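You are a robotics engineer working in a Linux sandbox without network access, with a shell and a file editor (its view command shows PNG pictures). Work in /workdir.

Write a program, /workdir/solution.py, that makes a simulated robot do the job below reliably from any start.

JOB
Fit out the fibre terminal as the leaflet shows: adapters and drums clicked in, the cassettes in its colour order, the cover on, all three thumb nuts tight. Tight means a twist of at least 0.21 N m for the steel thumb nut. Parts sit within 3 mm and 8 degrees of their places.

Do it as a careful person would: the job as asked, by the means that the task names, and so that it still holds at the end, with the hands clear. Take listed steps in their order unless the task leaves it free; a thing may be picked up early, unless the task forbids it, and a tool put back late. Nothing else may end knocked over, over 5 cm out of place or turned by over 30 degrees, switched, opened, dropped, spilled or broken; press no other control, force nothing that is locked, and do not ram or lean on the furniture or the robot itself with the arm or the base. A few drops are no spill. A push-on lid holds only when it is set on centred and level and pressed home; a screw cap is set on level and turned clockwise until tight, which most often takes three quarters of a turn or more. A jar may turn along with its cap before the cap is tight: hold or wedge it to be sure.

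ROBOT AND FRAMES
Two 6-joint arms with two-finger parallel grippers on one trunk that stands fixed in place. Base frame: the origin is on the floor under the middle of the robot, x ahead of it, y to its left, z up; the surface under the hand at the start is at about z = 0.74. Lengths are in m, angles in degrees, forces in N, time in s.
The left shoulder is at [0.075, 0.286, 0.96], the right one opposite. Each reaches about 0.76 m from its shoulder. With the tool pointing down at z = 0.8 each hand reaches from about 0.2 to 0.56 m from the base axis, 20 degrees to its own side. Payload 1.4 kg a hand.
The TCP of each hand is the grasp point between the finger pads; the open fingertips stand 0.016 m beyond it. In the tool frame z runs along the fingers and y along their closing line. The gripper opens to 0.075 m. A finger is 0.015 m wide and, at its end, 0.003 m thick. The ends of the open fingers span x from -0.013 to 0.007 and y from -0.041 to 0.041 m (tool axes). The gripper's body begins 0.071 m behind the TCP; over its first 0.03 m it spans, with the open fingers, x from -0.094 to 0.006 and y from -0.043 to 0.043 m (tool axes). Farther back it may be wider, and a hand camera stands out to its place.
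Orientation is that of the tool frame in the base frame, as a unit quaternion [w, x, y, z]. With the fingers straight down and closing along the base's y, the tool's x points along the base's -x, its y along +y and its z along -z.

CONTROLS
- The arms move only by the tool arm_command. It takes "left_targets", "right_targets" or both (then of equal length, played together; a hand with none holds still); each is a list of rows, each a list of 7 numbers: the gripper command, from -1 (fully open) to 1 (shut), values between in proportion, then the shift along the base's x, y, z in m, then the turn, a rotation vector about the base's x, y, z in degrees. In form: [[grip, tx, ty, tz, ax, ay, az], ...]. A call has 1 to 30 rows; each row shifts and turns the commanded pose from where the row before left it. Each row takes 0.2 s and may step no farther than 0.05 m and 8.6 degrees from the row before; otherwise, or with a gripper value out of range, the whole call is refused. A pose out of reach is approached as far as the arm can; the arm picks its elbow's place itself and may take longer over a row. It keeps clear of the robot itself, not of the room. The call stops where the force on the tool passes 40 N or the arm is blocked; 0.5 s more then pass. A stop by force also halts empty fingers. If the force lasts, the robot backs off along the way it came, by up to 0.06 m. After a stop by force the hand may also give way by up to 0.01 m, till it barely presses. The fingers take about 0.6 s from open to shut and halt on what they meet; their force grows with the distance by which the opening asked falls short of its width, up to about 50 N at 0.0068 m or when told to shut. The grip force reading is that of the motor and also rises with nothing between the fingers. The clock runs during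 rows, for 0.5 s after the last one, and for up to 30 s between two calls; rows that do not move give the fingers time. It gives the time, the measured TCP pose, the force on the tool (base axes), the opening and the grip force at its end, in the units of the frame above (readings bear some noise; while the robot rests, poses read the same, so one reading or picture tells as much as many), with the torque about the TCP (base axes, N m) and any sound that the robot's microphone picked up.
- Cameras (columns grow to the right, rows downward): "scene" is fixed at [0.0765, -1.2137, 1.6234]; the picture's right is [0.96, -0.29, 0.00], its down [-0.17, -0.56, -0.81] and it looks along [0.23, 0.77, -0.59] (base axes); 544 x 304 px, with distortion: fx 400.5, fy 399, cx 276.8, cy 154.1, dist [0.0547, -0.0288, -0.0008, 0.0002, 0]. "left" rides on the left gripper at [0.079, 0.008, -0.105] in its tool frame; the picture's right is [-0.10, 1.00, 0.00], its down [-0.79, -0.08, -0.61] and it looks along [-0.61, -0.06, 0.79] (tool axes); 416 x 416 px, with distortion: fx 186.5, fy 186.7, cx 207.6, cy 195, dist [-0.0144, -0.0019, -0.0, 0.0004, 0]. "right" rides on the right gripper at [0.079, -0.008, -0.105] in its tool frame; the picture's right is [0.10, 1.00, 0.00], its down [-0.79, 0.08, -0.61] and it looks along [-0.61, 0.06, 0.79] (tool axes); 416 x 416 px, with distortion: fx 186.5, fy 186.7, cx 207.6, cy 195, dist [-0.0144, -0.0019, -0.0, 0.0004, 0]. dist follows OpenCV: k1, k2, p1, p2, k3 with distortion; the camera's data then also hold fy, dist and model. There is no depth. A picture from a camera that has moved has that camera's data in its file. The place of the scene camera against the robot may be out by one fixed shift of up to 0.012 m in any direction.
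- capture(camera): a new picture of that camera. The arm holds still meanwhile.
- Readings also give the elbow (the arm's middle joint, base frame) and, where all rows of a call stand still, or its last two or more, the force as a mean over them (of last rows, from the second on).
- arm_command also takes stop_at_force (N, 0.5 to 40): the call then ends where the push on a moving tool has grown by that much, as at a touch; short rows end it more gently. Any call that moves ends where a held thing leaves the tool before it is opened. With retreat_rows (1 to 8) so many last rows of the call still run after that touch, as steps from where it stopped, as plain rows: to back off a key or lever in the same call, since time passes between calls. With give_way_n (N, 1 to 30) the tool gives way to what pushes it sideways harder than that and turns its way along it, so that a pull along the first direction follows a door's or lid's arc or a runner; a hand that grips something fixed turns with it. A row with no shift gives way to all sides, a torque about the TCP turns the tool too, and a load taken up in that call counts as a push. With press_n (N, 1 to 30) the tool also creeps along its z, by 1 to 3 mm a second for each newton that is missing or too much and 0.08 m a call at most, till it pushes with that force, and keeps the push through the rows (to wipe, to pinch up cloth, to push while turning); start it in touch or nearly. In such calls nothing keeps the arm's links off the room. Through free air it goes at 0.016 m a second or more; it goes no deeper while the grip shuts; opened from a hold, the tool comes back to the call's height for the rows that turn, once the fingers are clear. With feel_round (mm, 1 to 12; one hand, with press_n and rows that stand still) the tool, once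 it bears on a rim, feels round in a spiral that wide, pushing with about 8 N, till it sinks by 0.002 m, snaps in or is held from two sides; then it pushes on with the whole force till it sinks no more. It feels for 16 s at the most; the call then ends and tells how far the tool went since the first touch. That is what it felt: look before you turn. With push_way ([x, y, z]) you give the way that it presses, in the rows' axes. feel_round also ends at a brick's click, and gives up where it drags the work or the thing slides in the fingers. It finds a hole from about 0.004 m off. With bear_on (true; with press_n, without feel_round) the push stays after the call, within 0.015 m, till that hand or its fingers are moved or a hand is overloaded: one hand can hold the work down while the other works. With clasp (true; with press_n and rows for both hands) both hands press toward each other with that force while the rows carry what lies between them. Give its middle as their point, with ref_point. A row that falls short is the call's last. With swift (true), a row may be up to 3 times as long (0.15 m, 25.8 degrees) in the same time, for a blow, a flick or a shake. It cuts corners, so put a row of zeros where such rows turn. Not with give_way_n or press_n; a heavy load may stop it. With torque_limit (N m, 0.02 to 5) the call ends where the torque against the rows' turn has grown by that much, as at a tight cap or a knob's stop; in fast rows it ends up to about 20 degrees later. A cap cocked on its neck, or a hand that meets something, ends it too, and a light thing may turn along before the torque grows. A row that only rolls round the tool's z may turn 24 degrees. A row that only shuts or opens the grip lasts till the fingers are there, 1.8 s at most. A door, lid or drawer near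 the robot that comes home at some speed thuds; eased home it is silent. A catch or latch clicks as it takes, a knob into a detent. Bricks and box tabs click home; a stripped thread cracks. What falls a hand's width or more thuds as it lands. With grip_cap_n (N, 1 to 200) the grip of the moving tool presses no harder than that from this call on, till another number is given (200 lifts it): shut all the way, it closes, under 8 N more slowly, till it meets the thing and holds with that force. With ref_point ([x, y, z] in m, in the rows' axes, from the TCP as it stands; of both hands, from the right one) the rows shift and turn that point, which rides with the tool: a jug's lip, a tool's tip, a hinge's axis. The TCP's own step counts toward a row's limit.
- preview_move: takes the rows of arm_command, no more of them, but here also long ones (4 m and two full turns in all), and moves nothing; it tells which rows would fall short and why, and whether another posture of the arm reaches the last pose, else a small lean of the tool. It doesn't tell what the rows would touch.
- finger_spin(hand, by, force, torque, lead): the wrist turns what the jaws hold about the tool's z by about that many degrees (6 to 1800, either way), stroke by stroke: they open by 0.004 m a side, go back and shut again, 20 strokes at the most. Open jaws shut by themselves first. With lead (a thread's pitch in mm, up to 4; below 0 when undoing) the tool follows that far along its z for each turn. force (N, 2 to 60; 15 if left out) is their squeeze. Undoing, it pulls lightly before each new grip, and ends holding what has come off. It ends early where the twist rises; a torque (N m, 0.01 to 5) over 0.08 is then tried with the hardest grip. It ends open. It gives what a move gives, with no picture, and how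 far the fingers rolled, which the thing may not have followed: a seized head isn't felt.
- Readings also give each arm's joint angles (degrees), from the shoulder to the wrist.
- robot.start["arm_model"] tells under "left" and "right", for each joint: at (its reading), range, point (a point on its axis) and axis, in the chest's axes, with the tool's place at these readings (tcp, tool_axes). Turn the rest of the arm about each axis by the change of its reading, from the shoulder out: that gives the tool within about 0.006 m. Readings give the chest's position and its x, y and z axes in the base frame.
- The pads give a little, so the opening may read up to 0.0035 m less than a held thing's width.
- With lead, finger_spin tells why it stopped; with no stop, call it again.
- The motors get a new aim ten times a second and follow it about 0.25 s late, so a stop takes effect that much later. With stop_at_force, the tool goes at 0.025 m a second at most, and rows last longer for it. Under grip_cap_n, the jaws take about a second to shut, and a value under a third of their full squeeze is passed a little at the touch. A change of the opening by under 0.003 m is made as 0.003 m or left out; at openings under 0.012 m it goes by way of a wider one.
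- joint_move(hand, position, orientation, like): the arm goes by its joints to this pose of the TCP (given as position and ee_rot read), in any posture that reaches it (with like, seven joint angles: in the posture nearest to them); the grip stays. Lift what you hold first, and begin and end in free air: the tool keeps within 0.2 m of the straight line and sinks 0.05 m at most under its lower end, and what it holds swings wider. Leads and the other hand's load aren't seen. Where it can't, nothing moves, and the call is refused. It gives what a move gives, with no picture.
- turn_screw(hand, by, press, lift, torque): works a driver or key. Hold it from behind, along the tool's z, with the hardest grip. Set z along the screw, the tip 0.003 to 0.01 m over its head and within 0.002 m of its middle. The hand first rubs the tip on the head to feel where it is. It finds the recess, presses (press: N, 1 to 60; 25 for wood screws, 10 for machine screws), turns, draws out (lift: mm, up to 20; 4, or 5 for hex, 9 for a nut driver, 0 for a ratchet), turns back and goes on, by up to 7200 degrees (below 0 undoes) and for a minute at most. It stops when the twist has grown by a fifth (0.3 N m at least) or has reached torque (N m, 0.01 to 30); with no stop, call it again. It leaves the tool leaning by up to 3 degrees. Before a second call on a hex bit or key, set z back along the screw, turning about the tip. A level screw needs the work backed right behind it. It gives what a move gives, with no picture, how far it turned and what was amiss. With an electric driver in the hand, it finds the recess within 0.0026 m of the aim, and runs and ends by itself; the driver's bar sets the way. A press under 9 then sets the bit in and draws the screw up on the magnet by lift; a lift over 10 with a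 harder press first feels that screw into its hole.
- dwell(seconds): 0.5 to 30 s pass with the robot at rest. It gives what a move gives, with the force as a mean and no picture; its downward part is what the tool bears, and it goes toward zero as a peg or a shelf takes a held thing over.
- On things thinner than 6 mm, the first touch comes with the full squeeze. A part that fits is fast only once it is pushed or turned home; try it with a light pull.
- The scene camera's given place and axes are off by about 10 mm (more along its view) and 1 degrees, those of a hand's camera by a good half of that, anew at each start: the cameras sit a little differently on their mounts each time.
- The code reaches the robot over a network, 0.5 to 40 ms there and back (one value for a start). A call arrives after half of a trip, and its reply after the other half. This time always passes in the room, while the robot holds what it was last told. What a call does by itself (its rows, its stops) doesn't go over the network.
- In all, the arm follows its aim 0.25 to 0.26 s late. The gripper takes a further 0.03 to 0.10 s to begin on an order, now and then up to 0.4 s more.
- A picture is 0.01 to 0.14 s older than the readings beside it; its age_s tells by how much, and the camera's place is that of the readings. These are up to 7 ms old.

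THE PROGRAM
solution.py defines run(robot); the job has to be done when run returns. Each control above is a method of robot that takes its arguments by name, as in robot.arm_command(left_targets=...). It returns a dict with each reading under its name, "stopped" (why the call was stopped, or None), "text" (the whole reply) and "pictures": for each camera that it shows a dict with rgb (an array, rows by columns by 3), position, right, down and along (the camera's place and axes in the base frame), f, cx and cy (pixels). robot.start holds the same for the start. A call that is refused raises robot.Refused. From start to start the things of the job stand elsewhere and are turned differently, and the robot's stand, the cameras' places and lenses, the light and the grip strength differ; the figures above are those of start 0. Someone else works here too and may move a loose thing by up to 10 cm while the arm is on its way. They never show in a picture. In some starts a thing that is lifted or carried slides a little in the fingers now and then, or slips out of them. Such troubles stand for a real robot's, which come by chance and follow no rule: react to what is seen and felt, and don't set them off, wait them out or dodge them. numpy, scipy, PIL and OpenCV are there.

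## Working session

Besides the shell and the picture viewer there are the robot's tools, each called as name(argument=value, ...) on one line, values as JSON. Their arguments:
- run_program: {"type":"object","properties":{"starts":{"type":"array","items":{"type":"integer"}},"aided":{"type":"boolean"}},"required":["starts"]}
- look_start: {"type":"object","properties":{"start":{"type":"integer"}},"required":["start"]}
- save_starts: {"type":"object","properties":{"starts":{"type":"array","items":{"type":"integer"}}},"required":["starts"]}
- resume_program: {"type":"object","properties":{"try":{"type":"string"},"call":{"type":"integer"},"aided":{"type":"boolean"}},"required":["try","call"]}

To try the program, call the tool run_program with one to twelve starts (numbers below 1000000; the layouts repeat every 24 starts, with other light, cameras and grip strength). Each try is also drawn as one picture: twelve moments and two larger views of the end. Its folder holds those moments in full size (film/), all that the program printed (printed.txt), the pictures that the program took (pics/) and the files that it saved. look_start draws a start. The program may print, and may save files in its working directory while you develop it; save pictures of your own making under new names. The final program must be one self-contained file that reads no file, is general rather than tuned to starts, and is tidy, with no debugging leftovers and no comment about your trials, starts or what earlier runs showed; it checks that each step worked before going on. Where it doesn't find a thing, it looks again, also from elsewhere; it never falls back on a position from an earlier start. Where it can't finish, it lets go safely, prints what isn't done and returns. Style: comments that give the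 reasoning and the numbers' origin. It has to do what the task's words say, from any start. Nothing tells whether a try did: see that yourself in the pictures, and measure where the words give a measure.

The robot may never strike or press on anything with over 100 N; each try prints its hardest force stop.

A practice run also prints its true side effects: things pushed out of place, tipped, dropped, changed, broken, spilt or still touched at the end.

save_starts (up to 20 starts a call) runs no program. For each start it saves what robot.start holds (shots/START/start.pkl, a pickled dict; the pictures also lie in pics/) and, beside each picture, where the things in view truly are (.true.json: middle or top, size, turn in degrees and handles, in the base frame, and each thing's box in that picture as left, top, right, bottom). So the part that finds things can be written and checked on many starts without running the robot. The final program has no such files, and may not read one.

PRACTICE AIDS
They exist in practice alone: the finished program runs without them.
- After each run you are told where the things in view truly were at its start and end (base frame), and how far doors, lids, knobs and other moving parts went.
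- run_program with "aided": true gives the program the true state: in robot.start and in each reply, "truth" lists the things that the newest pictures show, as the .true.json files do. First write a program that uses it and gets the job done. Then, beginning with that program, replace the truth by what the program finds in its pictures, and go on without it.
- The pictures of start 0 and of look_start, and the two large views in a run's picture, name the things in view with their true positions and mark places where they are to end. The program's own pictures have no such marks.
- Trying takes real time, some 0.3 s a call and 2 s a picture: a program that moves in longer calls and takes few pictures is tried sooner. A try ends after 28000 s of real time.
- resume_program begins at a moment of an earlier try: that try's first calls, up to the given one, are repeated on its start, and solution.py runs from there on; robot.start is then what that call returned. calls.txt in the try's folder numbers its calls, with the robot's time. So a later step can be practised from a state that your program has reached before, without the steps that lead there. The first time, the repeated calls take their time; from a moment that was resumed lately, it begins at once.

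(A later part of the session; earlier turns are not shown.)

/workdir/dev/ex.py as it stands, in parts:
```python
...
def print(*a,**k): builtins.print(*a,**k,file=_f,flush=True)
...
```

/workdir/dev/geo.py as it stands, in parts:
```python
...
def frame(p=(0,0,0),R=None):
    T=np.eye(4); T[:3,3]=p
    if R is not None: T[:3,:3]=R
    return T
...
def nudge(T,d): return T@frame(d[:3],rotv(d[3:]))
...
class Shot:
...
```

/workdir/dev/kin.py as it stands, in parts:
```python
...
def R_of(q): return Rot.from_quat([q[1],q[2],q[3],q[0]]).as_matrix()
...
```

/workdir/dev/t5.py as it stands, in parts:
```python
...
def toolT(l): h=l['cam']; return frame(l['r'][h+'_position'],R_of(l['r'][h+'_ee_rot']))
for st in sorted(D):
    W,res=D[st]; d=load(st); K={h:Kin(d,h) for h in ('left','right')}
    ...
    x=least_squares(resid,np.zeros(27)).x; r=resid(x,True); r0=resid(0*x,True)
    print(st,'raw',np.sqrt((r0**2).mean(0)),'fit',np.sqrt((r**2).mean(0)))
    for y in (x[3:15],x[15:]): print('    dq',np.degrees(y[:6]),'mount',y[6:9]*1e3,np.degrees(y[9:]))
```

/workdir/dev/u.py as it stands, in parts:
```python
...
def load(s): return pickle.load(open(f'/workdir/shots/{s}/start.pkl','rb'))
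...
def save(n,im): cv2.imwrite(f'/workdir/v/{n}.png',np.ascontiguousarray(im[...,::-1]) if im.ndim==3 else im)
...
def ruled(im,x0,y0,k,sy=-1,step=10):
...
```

View /workdir/v/a.png

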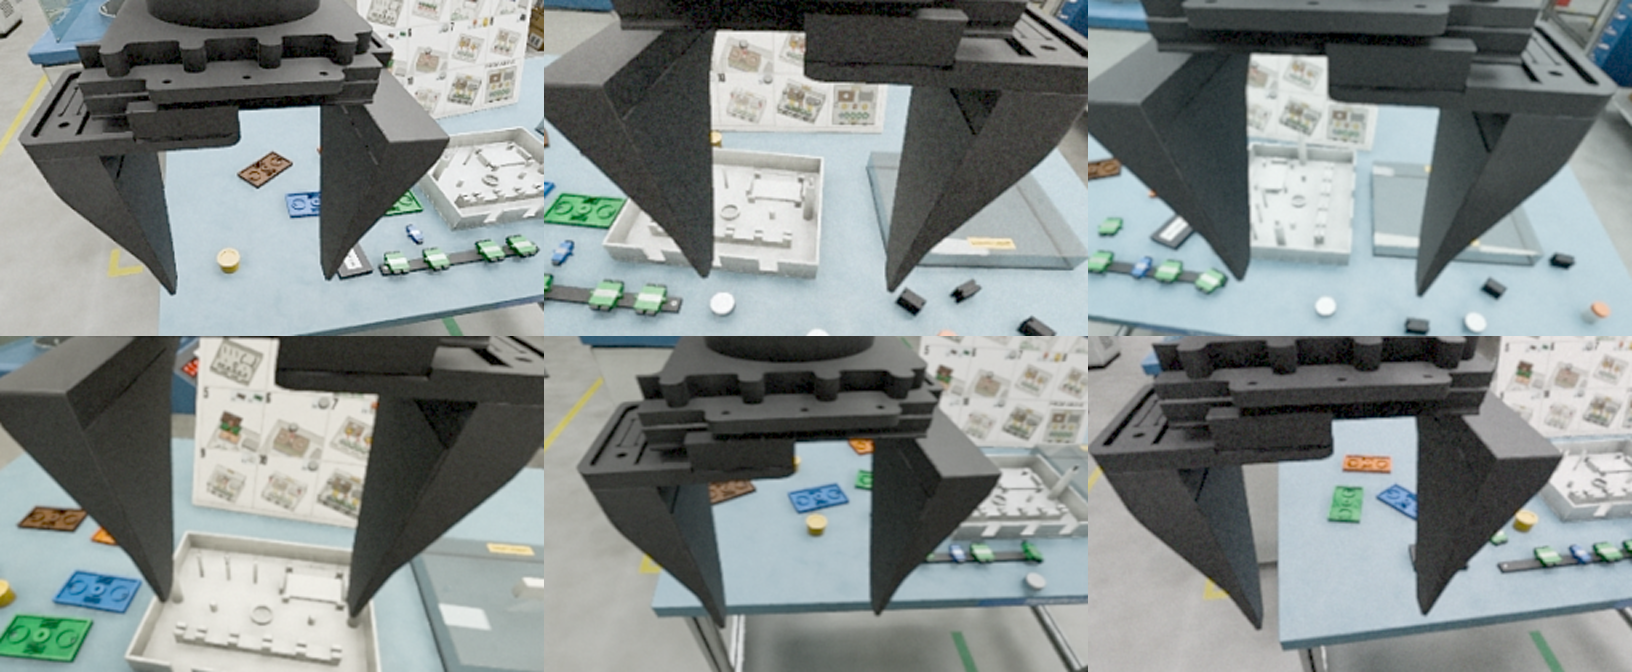

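View /workdir/v/b.png

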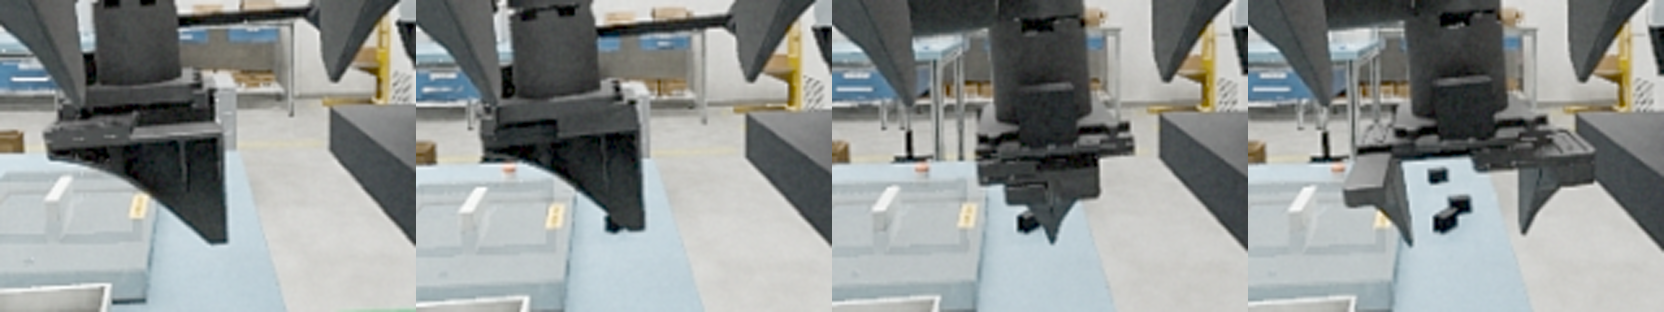

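```bash
cd /workdir/dev; export OMP_NUM_THREADS=1 OPENBLAS_NUM_THREADS=1; sed -i "s/^for st in sorted(D):/CAL={}\nfor st in sorted(D):/; s/^    print(st,'raw'/    CAL[st]=x\n    print(st,'raw'/" t5.py; echo "pickle.dump(CAL,open('cal.pkl','wb'))" >> t5.py; python3 t5.py >/dev/null; cat > t6.py <<'E'
from u import *; from geo import *; from kin import R_of
CAL=pickle.load(open('cal.pkl','rb'))
k=8; A=np.full((100*k,70*k,3),255.); B=np.full((100*k,115*k,3),255.)
for st in (2,7,9,13,23,18,3):
  d=load(st)
  for h,col in (('left',(255,0,0)),('right',(0,0,255))):
    y=CAL[st][3:15] if h=='left' else CAL[st][15:]
    s=Shot(d['pictures'][h]); Tt=frame(d[h+'_position'],R_of(d[h+'_ee_rot'])); C=nudge(inv(Tt)@s.T,y[6:])
    g=cv2.resize(s.im.max(2),None,fx=4,fy=4,interpolation=cv2.INTER_CUBIC)
    cs,_=cv2.findContours((g<95).astype('u1'),cv2.RETR_LIST,cv2.CHAIN_APPROX_NONE); uv=(np.vstack([c for c in cs if len(c)>600])[:,0]+.5)/4-.5
    r=s.ray(uv)@C[:3,:3].T; o=C[:3,3]
    for sg in (-1,1):
        c2=(col[0],150 if sg*(1 if h=='left' else -1)>0 else 0,col[2])
        P=(o+r*((.006-o[0])/r[:,:1]))*1e3
        for p in P:
            u,v=int((sg*p[1]-37.5+10)*k),int((p[2]+80)*k)
            if 0<=u<70*k and 0<=v<100*k: A[v,u]=c2
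        t=(sg*.0375-o[1])/r[:,1:2]; P=((o+r*t)*1e3)[t[:,0]>0]
        for p in P:
            u,v=int((p[0]+100)*k),int((p[2]+80)*k)
            if 0<=u<115*k and 0<=v<100*k: B[v,u]=c2
save('a',np.hstack([ruled(A,-10,-80,k,1),ruled(B,-100,-80,k,1)]))
E
python3 t6.py
```

```text
(no output)
```

View /workdir/v/a.png

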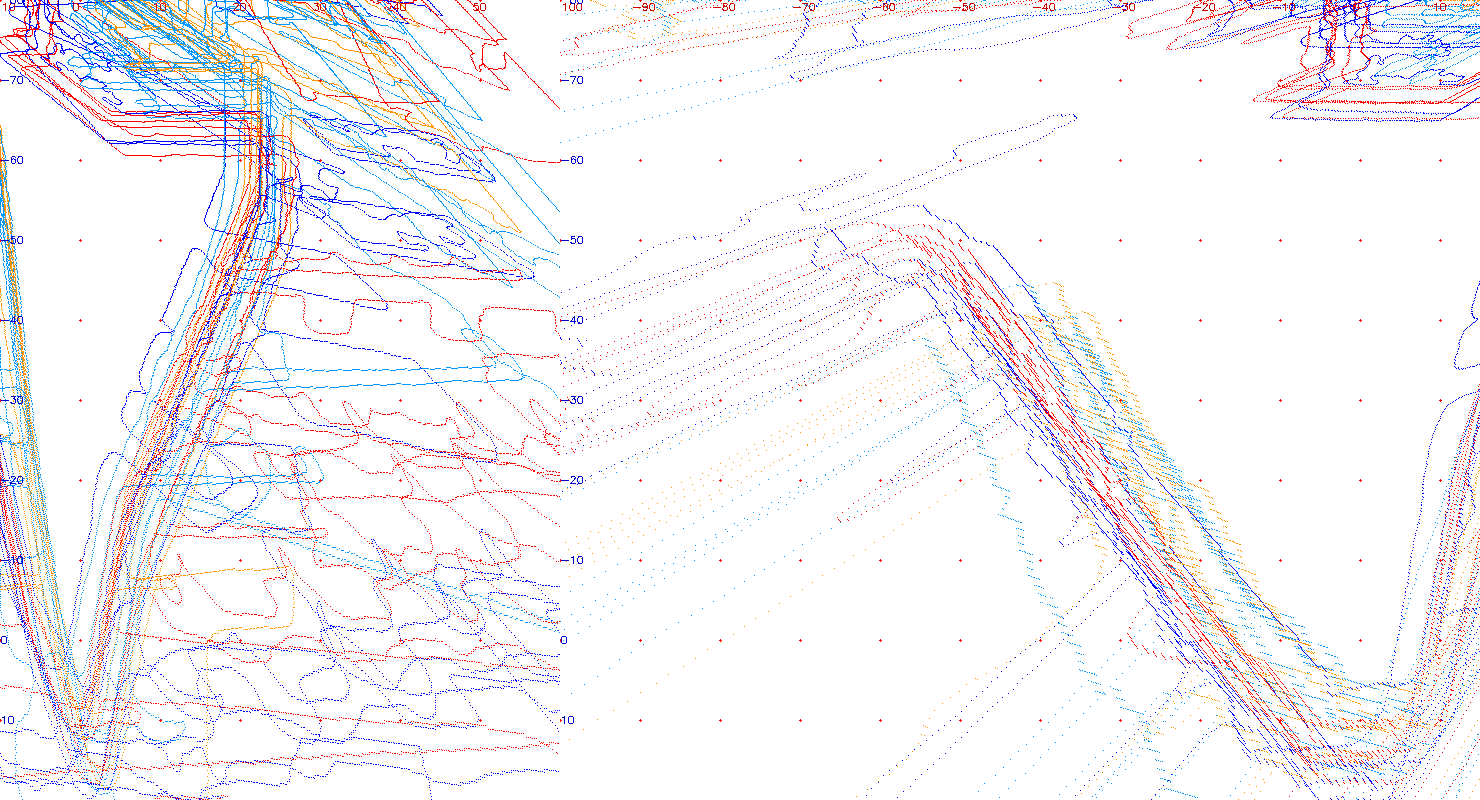

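```bash
cd /workdir; ls dev runs; wc -l dev/*.py; cat dev/kin.py dev/ex.py dev/u.py
```

```text
dev:
__pycache__
ba.py
cal.pkl
ex.py
geo.py
h0.pkl
h1.pkl
h2_0.pkl
h2_1.pkl
kin.py
t1.py
t2.py
t3.py
t4.py
t5.py
t6.py
u.py

runs:
002_start1
003_start0
004_start0
004_start24
006_start0
007_start1
007_start12
007_start13
007_start14
007_start17
007_start18
007_start2
007_start22
007_start23
007_start3
007_start7
007_start9
   29 dev/ba.py
   23 dev/ex.py
  132 dev/geo.py
   35 dev/kin.py
   22 dev/t1.py
   11 dev/t2.py
   26 dev/t3.py
   22 dev/t4.py
   29 dev/t5.py
   22 dev/t6.py
   27 dev/u.py
  378 total
import numpy as np
from scipy.spatial.transform import Rotation as Rot
def R_of(q): return Rot.from_quat([q[1],q[2],q[3],q[0]]).as_matrix()
def rotv(v): return Rot.from_rotvec(v).as_matrix()
def logR(R): return Rot.from_matrix(R).as_rotvec()
def Rz(a): return rotv([0,0,np.radians(a)])
def Ry(a): return rotv([0,np.radians(a),0])
def Rx(a): return rotv([np.radians(a),0,0])
DOWN=np.diag([-1.,1,-1])
def ori(yaw=0,pitch=0,roll=0): return Rz(yaw)@Ry(-pitch)@Rz(roll)@DOWN
J=[0,1,3,4,5,6]
class Kin:
    def __init__(s,start,h):
        m=start['arm_model'][h]; c=np.array(start['chest position'])
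        s.at=np.radians(np.array(m['at'])[J]); s.rng=np.radians(np.array(m['range'])[J])
        s.pt=np.array(m['point'])[J]+c; s.ax=np.array(m['axis'])[J]; s.ax/=np.linalg.norm(s.ax,axis=1)[:,None]
        s.p=np.array(m['tcp'])+c; s.R=Rot.from_matrix(np.array(m['tool_axes']).T).as_matrix()
    def fk(s,q,jac=False):
        R=np.eye(3); t=np.zeros(3); A=[];P=[]
        for i in range(6):
            a=R@s.ax[i]; p=R@s.pt[i]+t; A.append(a);P.append(p)
            Q=rotv(a*(q[i]-s.at[i])); R=Q@R; t=Q@(t-p)+p
        p=R@s.p+t
        if jac:
            A=np.array(A);P=np.array(P)
            return p,R@s.R,np.vstack([np.cross(A,p-P).T,A.T]),P
        return p,R@s.R
    def ik(s,p,R,q=None):
        q=s.at.copy() if q is None else q.copy()
        for it in range(80):
            pp,RR,Jm,_=s.fk(q,True); e=np.r_[p-pp,.2*logR(R@RR.T)]; Jm[3:]*=.2
            if np.linalg.norm(e)<2e-4: return q,True
            d=np.linalg.solve(Jm.T@Jm+1e-5*np.eye(6),Jm.T@e); d*=min(1,.3/abs(d).max())
            q=np.clip(q+d,s.rng[:,0],s.rng[:,1])
        return q,False
import numpy as np, time, pickle
from kin import *
np.set_printoptions(precision=4,suppress=True,linewidth=170)
import builtins
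_f=open("log.txt","w") if __import__("os").path.exists(".link") else None
def print(*a,**k): builtins.print(*a,**k,file=_f,flush=True)
class Ex:
    def __init__(s,robot):
        s.robot=robot; s.r=robot.start; s.log=[]; s.g={'left':-1,'right':-1}; s.t0=time.time()
    def pose(s,h): return np.array(s.r[h+'_position']),R_of(s.r[h+'_ee_rot'])
    def rows(s,h,rows,**kw):
        s.r=s.robot.arm_command(**{h+'_targets':[[float(x) for x in r] for r in rows]},**kw); return s.r
    def move(s,h,p,R,g=None,step=.04,**kw):
        if g is not None: s.g[h]=g
        p0,R0=s.pose(h); d=np.array(p)-p0; w=np.degrees(logR(R@R0.T))
        n=int(max(1,np.ceil(np.linalg.norm(d)/step),np.ceil(np.linalg.norm(w)/8)))
        r=s.rows(h,[[s.g[h],*(d/n),*(w/n)]]*n,**kw)
        p1,R1=s.pose(h)
        print('move',h,np.array(p),'err',((p1-p)*1e3).round(1),np.degrees(logR(R1@R.T)).round(1),r['stopped'],r[h+'_contact_force'],r['time'],round(time.time()-s.t0))
        return r
    def cap(s,c,tag=''):
        r=s.robot.capture(camera=c); s.log.append(dict(cam=c,tag=tag,pic=r['pictures'][c],r={k:v for k,v in s.r.items() if k!='pictures'},truth=r.get('truth'))); return r
    def save(s): pickle.dump(s.log,open('log.pkl','wb'))
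import pickle, numpy as np, cv2, json, glob, os
def load(s): return pickle.load(open(f'/workdir/shots/{s}/start.pkl','rb'))
def up(im,k=3,interp=cv2.INTER_CUBIC): return cv2.resize(im,None,fx=k,fy=k,interpolation=interp)
def save(n,im): cv2.imwrite(f'/workdir/v/{n}.png',np.ascontiguousarray(im[...,::-1]) if im.ndim==3 else im)
def grid(ims,n):
    h=max(i.shape[0] for i in ims); w=max(i.shape[1] for i in ims)
    ims=[np.pad(i,((0,h-i.shape[0]),(0,w-i.shape[1]),(0,0))) for i in ims]
    while len(ims)%n: ims.append(np.zeros_like(ims[0]))
    return np.vstack([np.hstack(ims[i:i+n]) for i in range(0,len(ims),n)])
def rect(shot,T,o,ex,ey,w,h,k):
    """plane picture: o = mm point at top-left, ex/ey unit dirs, w,h mm, k px/mm"""
    from geo import app
    X,Y=np.meshgrid(np.arange(int(w*k))/k,np.arange(int(h*k))/k)
    P=(np.array(o)+X[...,None]*np.array(ex)+Y[...,None]*np.array(ey))/1e3
    uv=shot.px(app(T,P)); im=shot.at(uv,shot.rgb).astype(float)
    im[(uv<0).any(-1)|(uv>415).any(-1)]=np.nan
    return im
def ruled(im,x0,y0,k,sy=-1,step=10):
    im=np.nan_to_num(im).clip(0,255).astype('u1').copy(); h,w=im.shape[:2]
    for x in range(-200,200,step):
        u=int(round((x-x0)*k))
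        if 0<=u<w:
            cv2.putText(im,str(x),(u-8,10),0,.35,(200,0,0))
            for y in range(-200,200,step):
                v=int(round((y-y0)*k*sy))
                if 0<=v<h: cv2.circle(im,(u,v),1,(255,0,0),-1); cv2.putText(im,str(y),(0,v+3),0,.35,(0,0,200))
    return im
```

```bash
cd /workdir; cat dev/geo.py dev/ba.py dev/t3.py dev/t4.py dev/t5.py
```

```text
import numpy as np, cv2
from scipy.ndimage import uniform_filter1d
def rotv(v): return cv2.Rodrigues(np.asarray(v,float))[0]
def logR(R): return cv2.Rodrigues(np.ascontiguousarray(R))[0].ravel()
def Rz(a): return rotv([0,0,np.radians(a)])
def Ry(a): return rotv([0,np.radians(a),0])
def Rx(a): return rotv([np.radians(a),0,0])
def frame(p=(0,0,0),R=None):
    T=np.eye(4); T[:3,3]=p
    if R is not None: T[:3,:3]=R
    return T
def inv(T): return frame(-T[:3,:3].T@T[:3,3],T[:3,:3].T)
def app(T,P): return np.asarray(P)@T[:3,:3].T+T[:3,3]
def nudge(T,d): return T@frame(d[:3],rotv(d[3:]))
def diff(A,B):
    D=inv(A)@B; return np.r_[D[:3,3],logR(D[:3,:3])]
def camT(pic): 
    M=np.array([pic['right'],pic['down'],pic['along']]).T; u,_,v=np.linalg.svd(M)
    return frame(pic['position'],u@v)
class Shot:
    def __init__(s,pic):
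        s.rgb=pic['rgb']; s.T=camT(pic); s.f=np.array([pic['f'],pic['fy']]); s.c=np.array([pic['cx'],pic['cy']]); s.k=np.array(pic['dist'],float)
        s.im=cv2.GaussianBlur(s.rgb.astype(np.float32),(0,0),.6); s.h,s.w=s.rgb.shape[:2]
    def px(s,P):
        z=np.maximum(P[...,2],1e-3); x=P[...,0]/z; y=P[...,1]/z; r=np.minimum(x*x+y*y,4); k=s.k
        g=1+k[0]*r+k[1]*r*r
        return np.stack([x*g+2*k[2]*x*y+k[3]*(r+2*x*x),y*g+2*k[3]*x*y+k[2]*(r+2*y*y)],-1)*s.f+s.c
    def ray(s,uv):
        uv=np.asarray(uv,float); n=cv2.undistortPoints(uv.reshape(-1,1,2),np.array([[s.f[0],0,s.c[0]],[0,s.f[1],s.c[1]],[0,0,1]]),s.k).reshape(-1,2)
        return np.c_[n,np.ones(len(n))].reshape(uv.shape[:-1]+(3,))
    def at(s,uv,im=None):
        uv=uv.astype(np.float32)
        return cv2.remap(s.im if im is None else im,uv[...,0],uv[...,1],cv2.INTER_CUBIC,borderMode=cv2.BORDER_REPLICATE)
class Model:
    """boxes: x0,x1,y0,y1,z0,z1 ; tubes: x,y,r_out,r_in,z0,z1 ; lines: painted edges (mm)"""
    def __init__(s,boxes=(),tubes=(),lines=(),step=2.,counts=None):
        s.B=np.array(boxes,float).reshape(-1,6)/1e3; s.C=np.array(tubes,float).reshape(-1,6)/1e3
        P=[];D=[];E=[]; s.counts=[]
        def cnt(L):
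            n=counts[len(s.counts)] if counts else max(2,int(round(L*1e3/step))); s.counts.append(n); return n
        def seg(a,b):
            L=np.linalg.norm(b-a); n=cnt(L); P.append(a+(b-a)*((np.arange(n)+.5)/n)[:,None]); D.append(np.tile((b-a)/L,(n,1))); E.append(np.full(n,len(E)))
        for b in s.B:
            b=b.reshape(3,2)
            for ax in range(3):
                u,v=(ax+1)%3,(ax+2)%3
                for i in (0,1):
                    for j in (0,1):
                        a=np.zeros(3); a[u]=b[u,i]; a[v]=b[v,j]; c=a.copy(); a[ax]=b[ax,0]; c[ax]=b[ax,1]; seg(a,c)
        for x,y,ro,ri,z0,z1 in s.C:
            for r in (ro,ri):
                if r>0:
                    for z in (z0,z1):
                        n=cnt(max(2*np.pi*r,.008*step)); a=np.arange(n)*2*np.pi/n
                        P.append(np.c_[x+r*np.cos(a),y+r*np.sin(a),np.full(n,z)]); D.append(np.c_[-np.sin(a),np.cos(a),0*a]); E.append(np.full(n,len(E)))
        ne=sum(map(len,P))
        for l in np.array(lines,float).reshape(-1,2,3)/1e3: seg(l[0],l[1])
        s.P=np.vstack(P); s.D=np.vstack(D); s.E=np.concatenate(E)
        u=np.where(abs(s.D[:,2:])>.9,[1.,0,0],[0,0,1.]); v=np.cross(s.D,u)
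        q=sum(s.inside(s.P+2e-4*(a*u+b*v)).astype(int) for a in (-1,1) for b in (-1,1))
        s.real=(q%2==1)|(np.arange(len(q))>=ne); s.convex=q==1
        s.sn=[cnt(c[5]-c[4]) for c in s.C]; s.ne=len(E)
    def inside(s,P):
        p=P[:,None]; B,C=s.B,s.C
        r=np.hypot(p[...,0]-C[:,0],p[...,1]-C[:,1])
        return ((p>B[:,0::2])&(p<B[:,1::2])).all(2).any(1)|((r<C[:,2])&(r>=C[:,3])&(p[...,2]>C[:,4])&(p[...,2]<C[:,5])).any(1)
    def blocks(s,eye,P,grow=-1e-4):
        d=P-eye; d=np.where(abs(d)<1e-9,1e-9,d); hit=np.zeros(len(P),bool)
        if len(s.B):
            a=(s.B[:,0::2]-grow-eye)/d[:,None]; b=(s.B[:,1::2]+grow-eye)/d[:,None]
            hit|=(np.maximum(np.minimum(a,b).max(2),0)<np.minimum(np.maximum(a,b).min(2),1)).any(1)
        if len(s.C):
            C=s.C; o=eye[:2]-C[:,:2]; A=(d[:,:2]**2).sum(1)[:,None]; Bq=d[:,:2]@o.T; oo=(o*o).sum(1)
            disc=Bq*Bq-A*(oo-(C[:,2]+grow)**2); rt=np.sqrt(np.maximum(disc,0))
            a=(C[:,4]-grow-eye[2])/d[:,2:]; b=(C[:,5]+grow-eye[2])/d[:,2:]
            t0=np.maximum(np.maximum((-Bq-rt)/A,np.minimum(a,b)),0); t1=np.minimum(np.minimum((-Bq+rt)/A,np.maximum(a,b)),1)
            r2=np.maximum(oo+2*Bq*t0+A*t0*t0,oo+2*Bq*t1+A*t1*t1)
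            hit|=((t0<t1)&(r2>np.maximum(C[:,3]-grow,0)**2*(C[:,3]>0))).any(1)
        return hit
    def all_edges(s,eye):
        P=[s.P];D=[s.D];E=[s.E];real=[s.real]
        for i,((x,y,r,_,z0,z1),n) in enumerate(zip(s.C,s.sn)):
            o=eye[:2]-[x,y]; a=np.arctan2(o[1],o[0]); b=np.arccos(min(1,r/np.hypot(*o)))
            for j,t in enumerate((a-b,a+b)):
                P.append(np.c_[np.full(n,x+r*np.cos(t)),np.full(n,y+r*np.sin(t)),z0+(z1-z0)*(np.arange(n)+.5)/n]); D.append(np.tile([0,0,1.],(n,1))); E.append(np.full(n,s.ne+2*i+j)); real.append(np.ones(n,bool))
        return np.vstack(P),np.vstack(D),np.concatenate(E),np.concatenate(real)
    def edges(s,eye):
        P,D,E,real=s.all_edges(eye); i=np.flatnonzero(real); i=i[~s.blocks(eye,P[i])]
        return P[i],D[i],E[i],i
def normals(shot,T,P,D):
    uv=shot.px(app(T,P)); t=shot.px(app(T,P+1e-3*D))-uv; L=np.linalg.norm(t,axis=1)+1e-9
    return uv,np.c_[-t[:,1],t[:,0]]/L[:,None],L
def profiles(shot,uv,n,E,R,smooth=3):
    o=np.arange(-R-.5,R+.51,.5); v=shot.at(uv[:,None]+n[:,None]*o[:,None]); g=v[:,2:]-v[:,:-2]
    if smooth>1:
        acc=g.copy(); c=np.ones(len(g))
        for k in range(1,smooth//2+1):
            m=(E[k:]==E[:-k]); acc[k:]+=g[:-k]*m[:,None,None]; acc[:-k]+=g[k:]*m[:,None,None]; c[k:]+=m; c[:-k]+=m
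        g=acc/c[:,None,None]
    return o[1:-1],np.sqrt((g*g).mean(2))
def pick(o,g,sig,floor=2.):
    pk=(g[:,1:-1]>=g[:,:-2])&(g[:,1:-1]>g[:,2:])&(g[:,1:-1]>floor)
    sc=pk*np.sqrt(g[:,1:-1])*np.exp(-.5*(o[1:-1]/sig)**2); j=sc.argmax(1)+1; i=np.arange(len(g))
    a,b,c=g[i,j-1],g[i,j],g[i,j+1]; d=o[j]+.25*(a-c)/np.minimum(a-2*b+c,-1e-6)
    ok=sc.max(1)>0
    return np.where(ok,d,0),np.where(ok,b,0)
def jac(shot,T,P,n):
    Q=app(T,P); z=Q[:,2:]; m=n*shot.f/z; a=np.c_[m,-(m*Q[:,:2]).sum(1,keepdims=True)/z]@T[:3,:3]
    return np.c_[a,np.cross(P,a)]
def usable(shot,T,P,mask=None):
    Q=app(T,P); uv=shot.px(Q); ok=(Q[:,2]>.02)&(uv>3).all(1)&(uv<[shot.w-4,shot.h-4]).all(1)
    if mask is not None: ok[ok]=~mask[uv[ok,1].round().astype(int),uv[ok,0].round().astype(int)]
    return ok
def fit(shot,model,T,radii=(10,7,5,3,2,2),mask=None,prior=None):
    T0=T
    for R in radii:
        P,D,E,_=model.edges(inv(T)[:3,3]); ok=usable(shot,T,P,mask); P,D,E=P[ok],D[ok],E[ok]
        uv,n,L=normals(shot,T,P,D); o,g=profiles(shot,uv,n,E,R); d,st=pick(o,g,R*.6); Jm=jac(shot,T,P,n)
        w0=np.minimum(st,25)/25*np.minimum(L*2,1.5); x=np.zeros(6)
        for it in range(5):
            r=d-Jm@x; w=w0/(1+(r/(R*.2 if it else R*.6))**2)**1.5
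            H=Jm.T@(Jm*w[:,None]); b=Jm.T@(w*d)
            Pm=np.diag(1/np.array([.05]*3+[.3]*3)**2) if prior is None else prior
            x=np.linalg.solve(H+Pm,b+Pm@diff(T,T0))
        T=nudge(T,x)
    return T,np.mean((abs(r)<.8)&(st>0)),np.median(abs(r[st>0]))
def overlay(shot,items,k=3,mask=None,rad=1):
    im=cv2.resize(shot.rgb,None,fx=k,fy=k,interpolation=cv2.INTER_CUBIC)
    for model,T in items:
        P=model.edges(inv(T)[:3,3])[0]; P=P[usable(shot,T,P,mask)]
        for u in (shot.px(app(T,P))+.5)*k-.5: cv2.circle(im,(int(u[0]*16),int(u[1]*16)),int(rad*12),(255,0,0),-1,cv2.LINE_AA,4)
    return im
from geo import *
def ba(build,par,views,radii=(5,4,3,2,2,1.5),fixed=(),step=2.,psig=3.,verbose=True,prior=None):
    """views: list of [shot,T,mask]; par: dict"""
    keys=[k for k in par if k not in fixed]; par=dict(par); p0=dict(par); K=len(keys)
    for R in radii:
        M=Model(*build(**par),step=step); Ms=[Model(*build(**{**par,k:par[k]+.01}),step=step,counts=M.counts) for k in keys]
        data=[]
        for v in views:
            s,T,mask=v[:3]; eye=inv(T)[:3,3]
            P,D,E,i=M.edges(eye); ok=usable(s,T,P,mask); P,D,E,i=P[ok],D[ok],E[ok],i[ok]
            uv,n,L=normals(s,T,P,D); o,g=profiles(s,uv,n,E,R); d,st=pick(o,g,R*.6); Jm=jac(s,T,P,n)
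            Jp=np.stack([((m.all_edges(eye)[0][i]-P)*Jm[:,:3]).sum(1)/.01 for m in Ms],1)
            data.append((Jm,Jp,d,np.minimum(st,15)/15*np.minimum(L*step,1.5)))
        N=K+6*len(views); x=np.zeros(N)
        for it in range(5):
            H=np.zeros((N,N)); b=np.zeros(N); rs=[]
            for j,(Jm,Jp,d,w0) in enumerate(data):
                idx=np.r_[0:K,K+6*j:K+6*j+6]; A=np.c_[Jp,Jm]; r=d-A@x[idx]; w=w0/(1+(r/(R*.25 if it else R*.6))**2)**1.5
                H[np.ix_(idx,idx)]+=A.T@(A*w[:,None]); b[idx]+=A.T@(w*d); rs.append(np.median(abs(r[w0>0])))
                H[np.ix_(idx[K:],idx[K:])]+=np.diag(1/np.array([.05]*3+[.3]*3)**2) if len(views[j])<4 else views[j][3]
                if len(views[j])>4: b[idx[K:]]+=views[j][3]@diff(views[j][1],views[j][4])
            H[:K,:K]+=np.eye(K)/psig**2; b[:K]+=np.array([p0[k]-par[k] for k in keys])/psig**2
            x=np.linalg.solve(H,b)
        for k,dx in zip(keys,x): par[k]+=float(dx)
        for j,v in enumerate(views): v[1]=nudge(v[1],x[K+6*j:K+6*j+6])
    sd=np.sqrt(np.diag(np.linalg.inv(H))[:K])
    if verbose: print(' '.join(f'{k}={par[k]:.1f}({s:.1f})' for k,s in zip(keys,sd))); print('res',np.round(rs,2))
    return par
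def dark(s): return cv2.dilate((s.im.max(2)<75).astype('u1'),np.ones((7,7)))>0
from u import *; from ba import *
np.set_printoptions(precision=2,suppress=True,linewidth=150)
def housing(h,t,f,nx,nw,nz,ry,rw,rx0,rx1,rz,bz,gw,s0,s0w,s1,sp,sw,px,py,pd,pr,pz,cz,dx,dy,dr,dz,ro,ri,rh,ky,qx,qy,qr,qz,sr,sz,cx,cy,padx,pady,padz,wx0,wx1,wy,wz,bx0,bx1,by0,by1,bh):
    B=[[-130,130,-105,105,0,f],[-130,-130+t,-105,105,f,h],[130-t,130,-105,105,f,h],[-130+t,130-t,105-t,105,f,h]]
    B+=[[a,b,-105,-105+t,nz,h] for a,b in ((-130+t,-nx-nw),(-nx+nw,-nw),(nw,nx-nw),(nx+nw,130-t))]+[[-130+t,130-t,-105,-105+t,f,nz]]
    B+=[[rx0,rx1,ry-rw,ry+rw,f,rz]]
    e=[rx0,s0-s0w,s0+s0w]+[s1+i*sp+k*sw for i in range(4) for k in (-1,1)]+[rx1]
    for a,b in zip(e[::2],e[1::2]): B+=[[a,b,ry-rw,ry-gw,rz,bz],[a,b,ry+gw,ry+rw,rz,bz]]
    B+=[[cx-padx,cx+padx,cy-pady,cy+pady,f,padz]]
    for k in (-1,1):
        B+=[[*sorted((cx+k*wx0,cx+k*wx1)),cy-wy,cy+wy,f,wz]]
        for m in (-1,1): B+=[[*sorted((cx+k*bx0,cx+k*bx1)),*sorted((cy+m*by0,cy+m*by1)),f,bh]]
    C=[[px-pd,py,pr,0,f,pz],[px+pd,py,pr,0,f,pz],[px,py,pr,0,f,cz],[0,ky,ro,ri,f,rh]]
    for k in (-1,1): C+=[[k*dx,dy,dr,0,f,dz],[k*qx,qy,qr,0,f,qz],[k*qx,qy,sr,0,qz,sz]]
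    return B,C
par=dict(h=33,t=3,f=4,nx=70,nw=12,nz=12,ry=-55,rw=8,rx0=-94,rx1=94,rz=17,bz=24,gw=1.7,s0=-75.5,s0w=6.8,s1=-43.5,sp=37.5,sw=13.3,px=-55,py=48,pd=38,pr=3,pz=44,cz=48,dx=62,dy=-8,dr=4.5,dz=14,ro=14.5,ri=11.7,rh=9,ky=-8,qx=114,qy=0,qr=8.5,qz=62,sr=2.5,sz=74,cx=62,cy=48,padx=36,pady=21,padz=8,wx0=41,wx1=44,wy=17,wz=14,bx0=30,bx1=40,by0=26,by1=31,bh=14)
if __name__=='__main__':
    res=pickle.load(open('h0.pkl','rb')); W=frame([.488,-.126,.74],Rz(-92)); M=Model(*housing(**par)); views=[]
    for l,T in res:
        s=Shot(l['pic']); mask=dark(s)
        T=max((fit(s,M,frame([-.000,0,0],Rx(a)@Ry(b)@Rz(-1.5))@inv(s.T)@W,(10,7,5,3,2),mask) for a in (-2,0,2) for b in (-1.5,)),key=lambda r:r[1])[0]
        views.append([s,T,mask])
    par=ba(housing,par,views); M=Model(*housing(**par))
    for s,T,m in views[:16]: d=diff(s.T,W@inv(T)); print(d[:3]*1e3,np.degrees(d[3:]))
    pickle.dump((par,[(l,v[1]) for (l,_),v in zip(res,views)]),open('h1.pkl','wb'))
    save('a',grid([overlay(views[i][0],[(M,views[i][1])],4,views[i][2])[::-1,::-1][a:b,150:1550] for i,a,b in ((7,900,1664),(12,800,1600))],1))
from t3 import *
import sys
P=dict(h=32.8,t=3.4,f=3.1,nx=70,nw=11,nz=11,ry=-55,rw=8,rx0=-94,rx1=94,rz=17,bz=24,gw=1.7,s0=-75.8,s0w=6.7,s1=-44.3,sp=37.9,sw=13.2,px=-55,py=47,pd=38,pr=2.7,pz=42.8,cz=46.6,dx=62,dy=-8,dr=4.8,dz=18.5,ro=14.6,ri=11.6,rh=9,ky=-8,qx=114,qy=0,qr=8.5,qz=63,sr=2.7,sz=74,cx=62,cy=47,padx=36,pady=20,padz=9,wx0=40.4,wx1=44.8,wy=16,wz=15.5,bx0=30,bx1=40,by0=25.3,by1=30,bh=15.7)
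def dark(s): return cv2.dilate((s.im.max(2)<55).astype('u1'),np.ones((7,7)))>0
if __name__=='__main__':
  M=Model(*housing(**P),step=3); out={}
  for f in sorted(glob.glob('../runs/007_*/log.pkl'))[int(sys.argv[1])::2]:
    st=int(f.split('start')[1].split('/')[0]); L=pickle.load(open(f,'rb'))
    H=[t for t in L[0]['truth'] if 'housing' in t['name']][0]; W=frame([*H['centre'][:2],.74],Rz(H['yaw'])); res=[]
    last={}
    for l in L:
        if l['tag']!='housing': continue
        s=Shot(l['pic']); mask=dark(s); best=None
        E0=last.get(l['cam'],np.eye(4))
        for a,b in [(0,0),(2,0),(-2,0),(0,2),(0,-2),(2,2),(-2,2),(2,-2),(-2,-2),(4,0),(-4,0),(0,4),(0,-4)]:
            r=fit(s,M,frame(R=Rx(a)@Ry(b))@E0@inv(s.T)@W,(12,9,6,4,3,2,2),mask)
            if best is None or r[1]>best[1]: best=r
            if best[1]>.8: break
        if best[1]>.72: last[l['cam']]=best[0]@inv(W)@s.T
        res.append((l,best[0],best[1]))
    out[st]=(W,res); print(st,np.round([r[2] for r in res],2),flush=True)
  pickle.dump(out,open(f'h2_{sys.argv[1]}.pkl','wb'))
from t4 import *
from kin import Kin,R_of,J
from scipy.optimize import least_squares
D={**pickle.load(open('h2_0.pkl','rb')),**pickle.load(open('h2_1.pkl','rb'))}
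def toolT(l): h=l['cam']; return frame(l['r'][h+'_position'],R_of(l['r'][h+'_ee_rot']))
CAL={}
for st in sorted(D):
    W,res=D[st]; d=load(st); K={h:Kin(d,h) for h in ('left','right')}
    obs=[]
    for l,T,q in res:
        if q<.73: continue
        h=l['cam']; qq=np.radians(np.array(l['r'][h+'_joint angles'])[J]); p,R,Jm,Pj=K[h].fk(qq,True)
        Tt=toolT(l); obs.append((h,qq,Tt,inv(Tt)@camT(l['pic']),T,Jm,Pj,frame(p,R)))
    if st==1: print('fk err',np.abs([diff(o[2],o[7]) for o in obs]).max(0)*1e3,'mount sd',np.std([diff(obs[0][3],o[3]) for o in obs if o[0]=='left'],0)*1e3)
    def resid(x,raw=False):
        Wn=nudge(W,np.r_[x[0],x[1],0,0,0,x[2]]); r=[]
        for h,qq,Tt,C,T,Jm,Pj,Tf in obs:
            y=x[3:15] if h=='left' else x[15:27]
            Tn=frame(*K[h].fk(qq+y[:6]))@inv(Tf)@Tt@nudge(C,y[6:])
            e=diff(Tt@inv(Tt)@Tn@inv(C),Wn@inv(T)@inv(C)); r.append(np.r_[e[:3]*1e3,np.degrees(e[3:])])
        r=np.array(r)
        if raw: return r
        pr=np.r_[x[:2]/.0004,x[2]/.005,np.tile(1/np.r_[[.05]*6,[.005]*3,[.012]*3],2)*x[3:]]
        return np.r_[(r/[1,1,1,.25,.25,.25]).ravel(),pr]
    x=least_squares(resid,np.zeros(27)).x; r=resid(x,True); r0=resid(0*x,True)
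    CAL[st]=x
    print(st,'raw',np.sqrt((r0**2).mean(0)),'fit',np.sqrt((r**2).mean(0)))
    for y in (x[3:15],x[15:]): print('    dq',np.degrees(y[:6]),'mount',y[6:9]*1e3,np.degrees(y[9:]))
pickle.dump(CAL,open('cal.pkl','wb'))
```

View /workdir/start0/pics/000_scene.png

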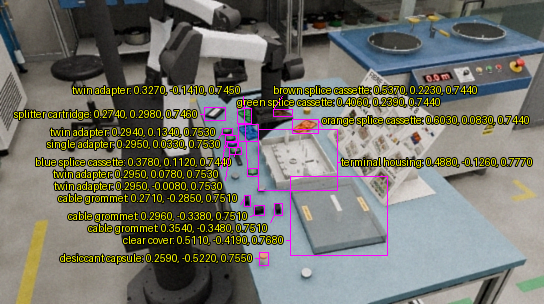

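```bash
cd /workdir/dev; export OMP_NUM_THREADS=1 OPENBLAS_NUM_THREADS=1; ls ../v | head -50; python -c "
from u import *
for r in ['003_start0','004_start0','006_start0','007_start1']:
    L=pickle.load(open(f'../runs/{r}/log.pkl','rb')); print(r,[(i,l['cam'][0],l['tag']) for i,l in enumerate(L)])
"
```

```text
a.png
b.png
c.pngTraceback (most recent call last):
  File "<string>", line 4, in <module>
    L=pickle.load(open(f'../runs/{r}/log.pkl','rb')); print(r,[(i,l['cam'][0],l['tag']) for i,l in enumerate(L)])
                                                                  ~^^^^^^^
KeyError: 'cam'
```

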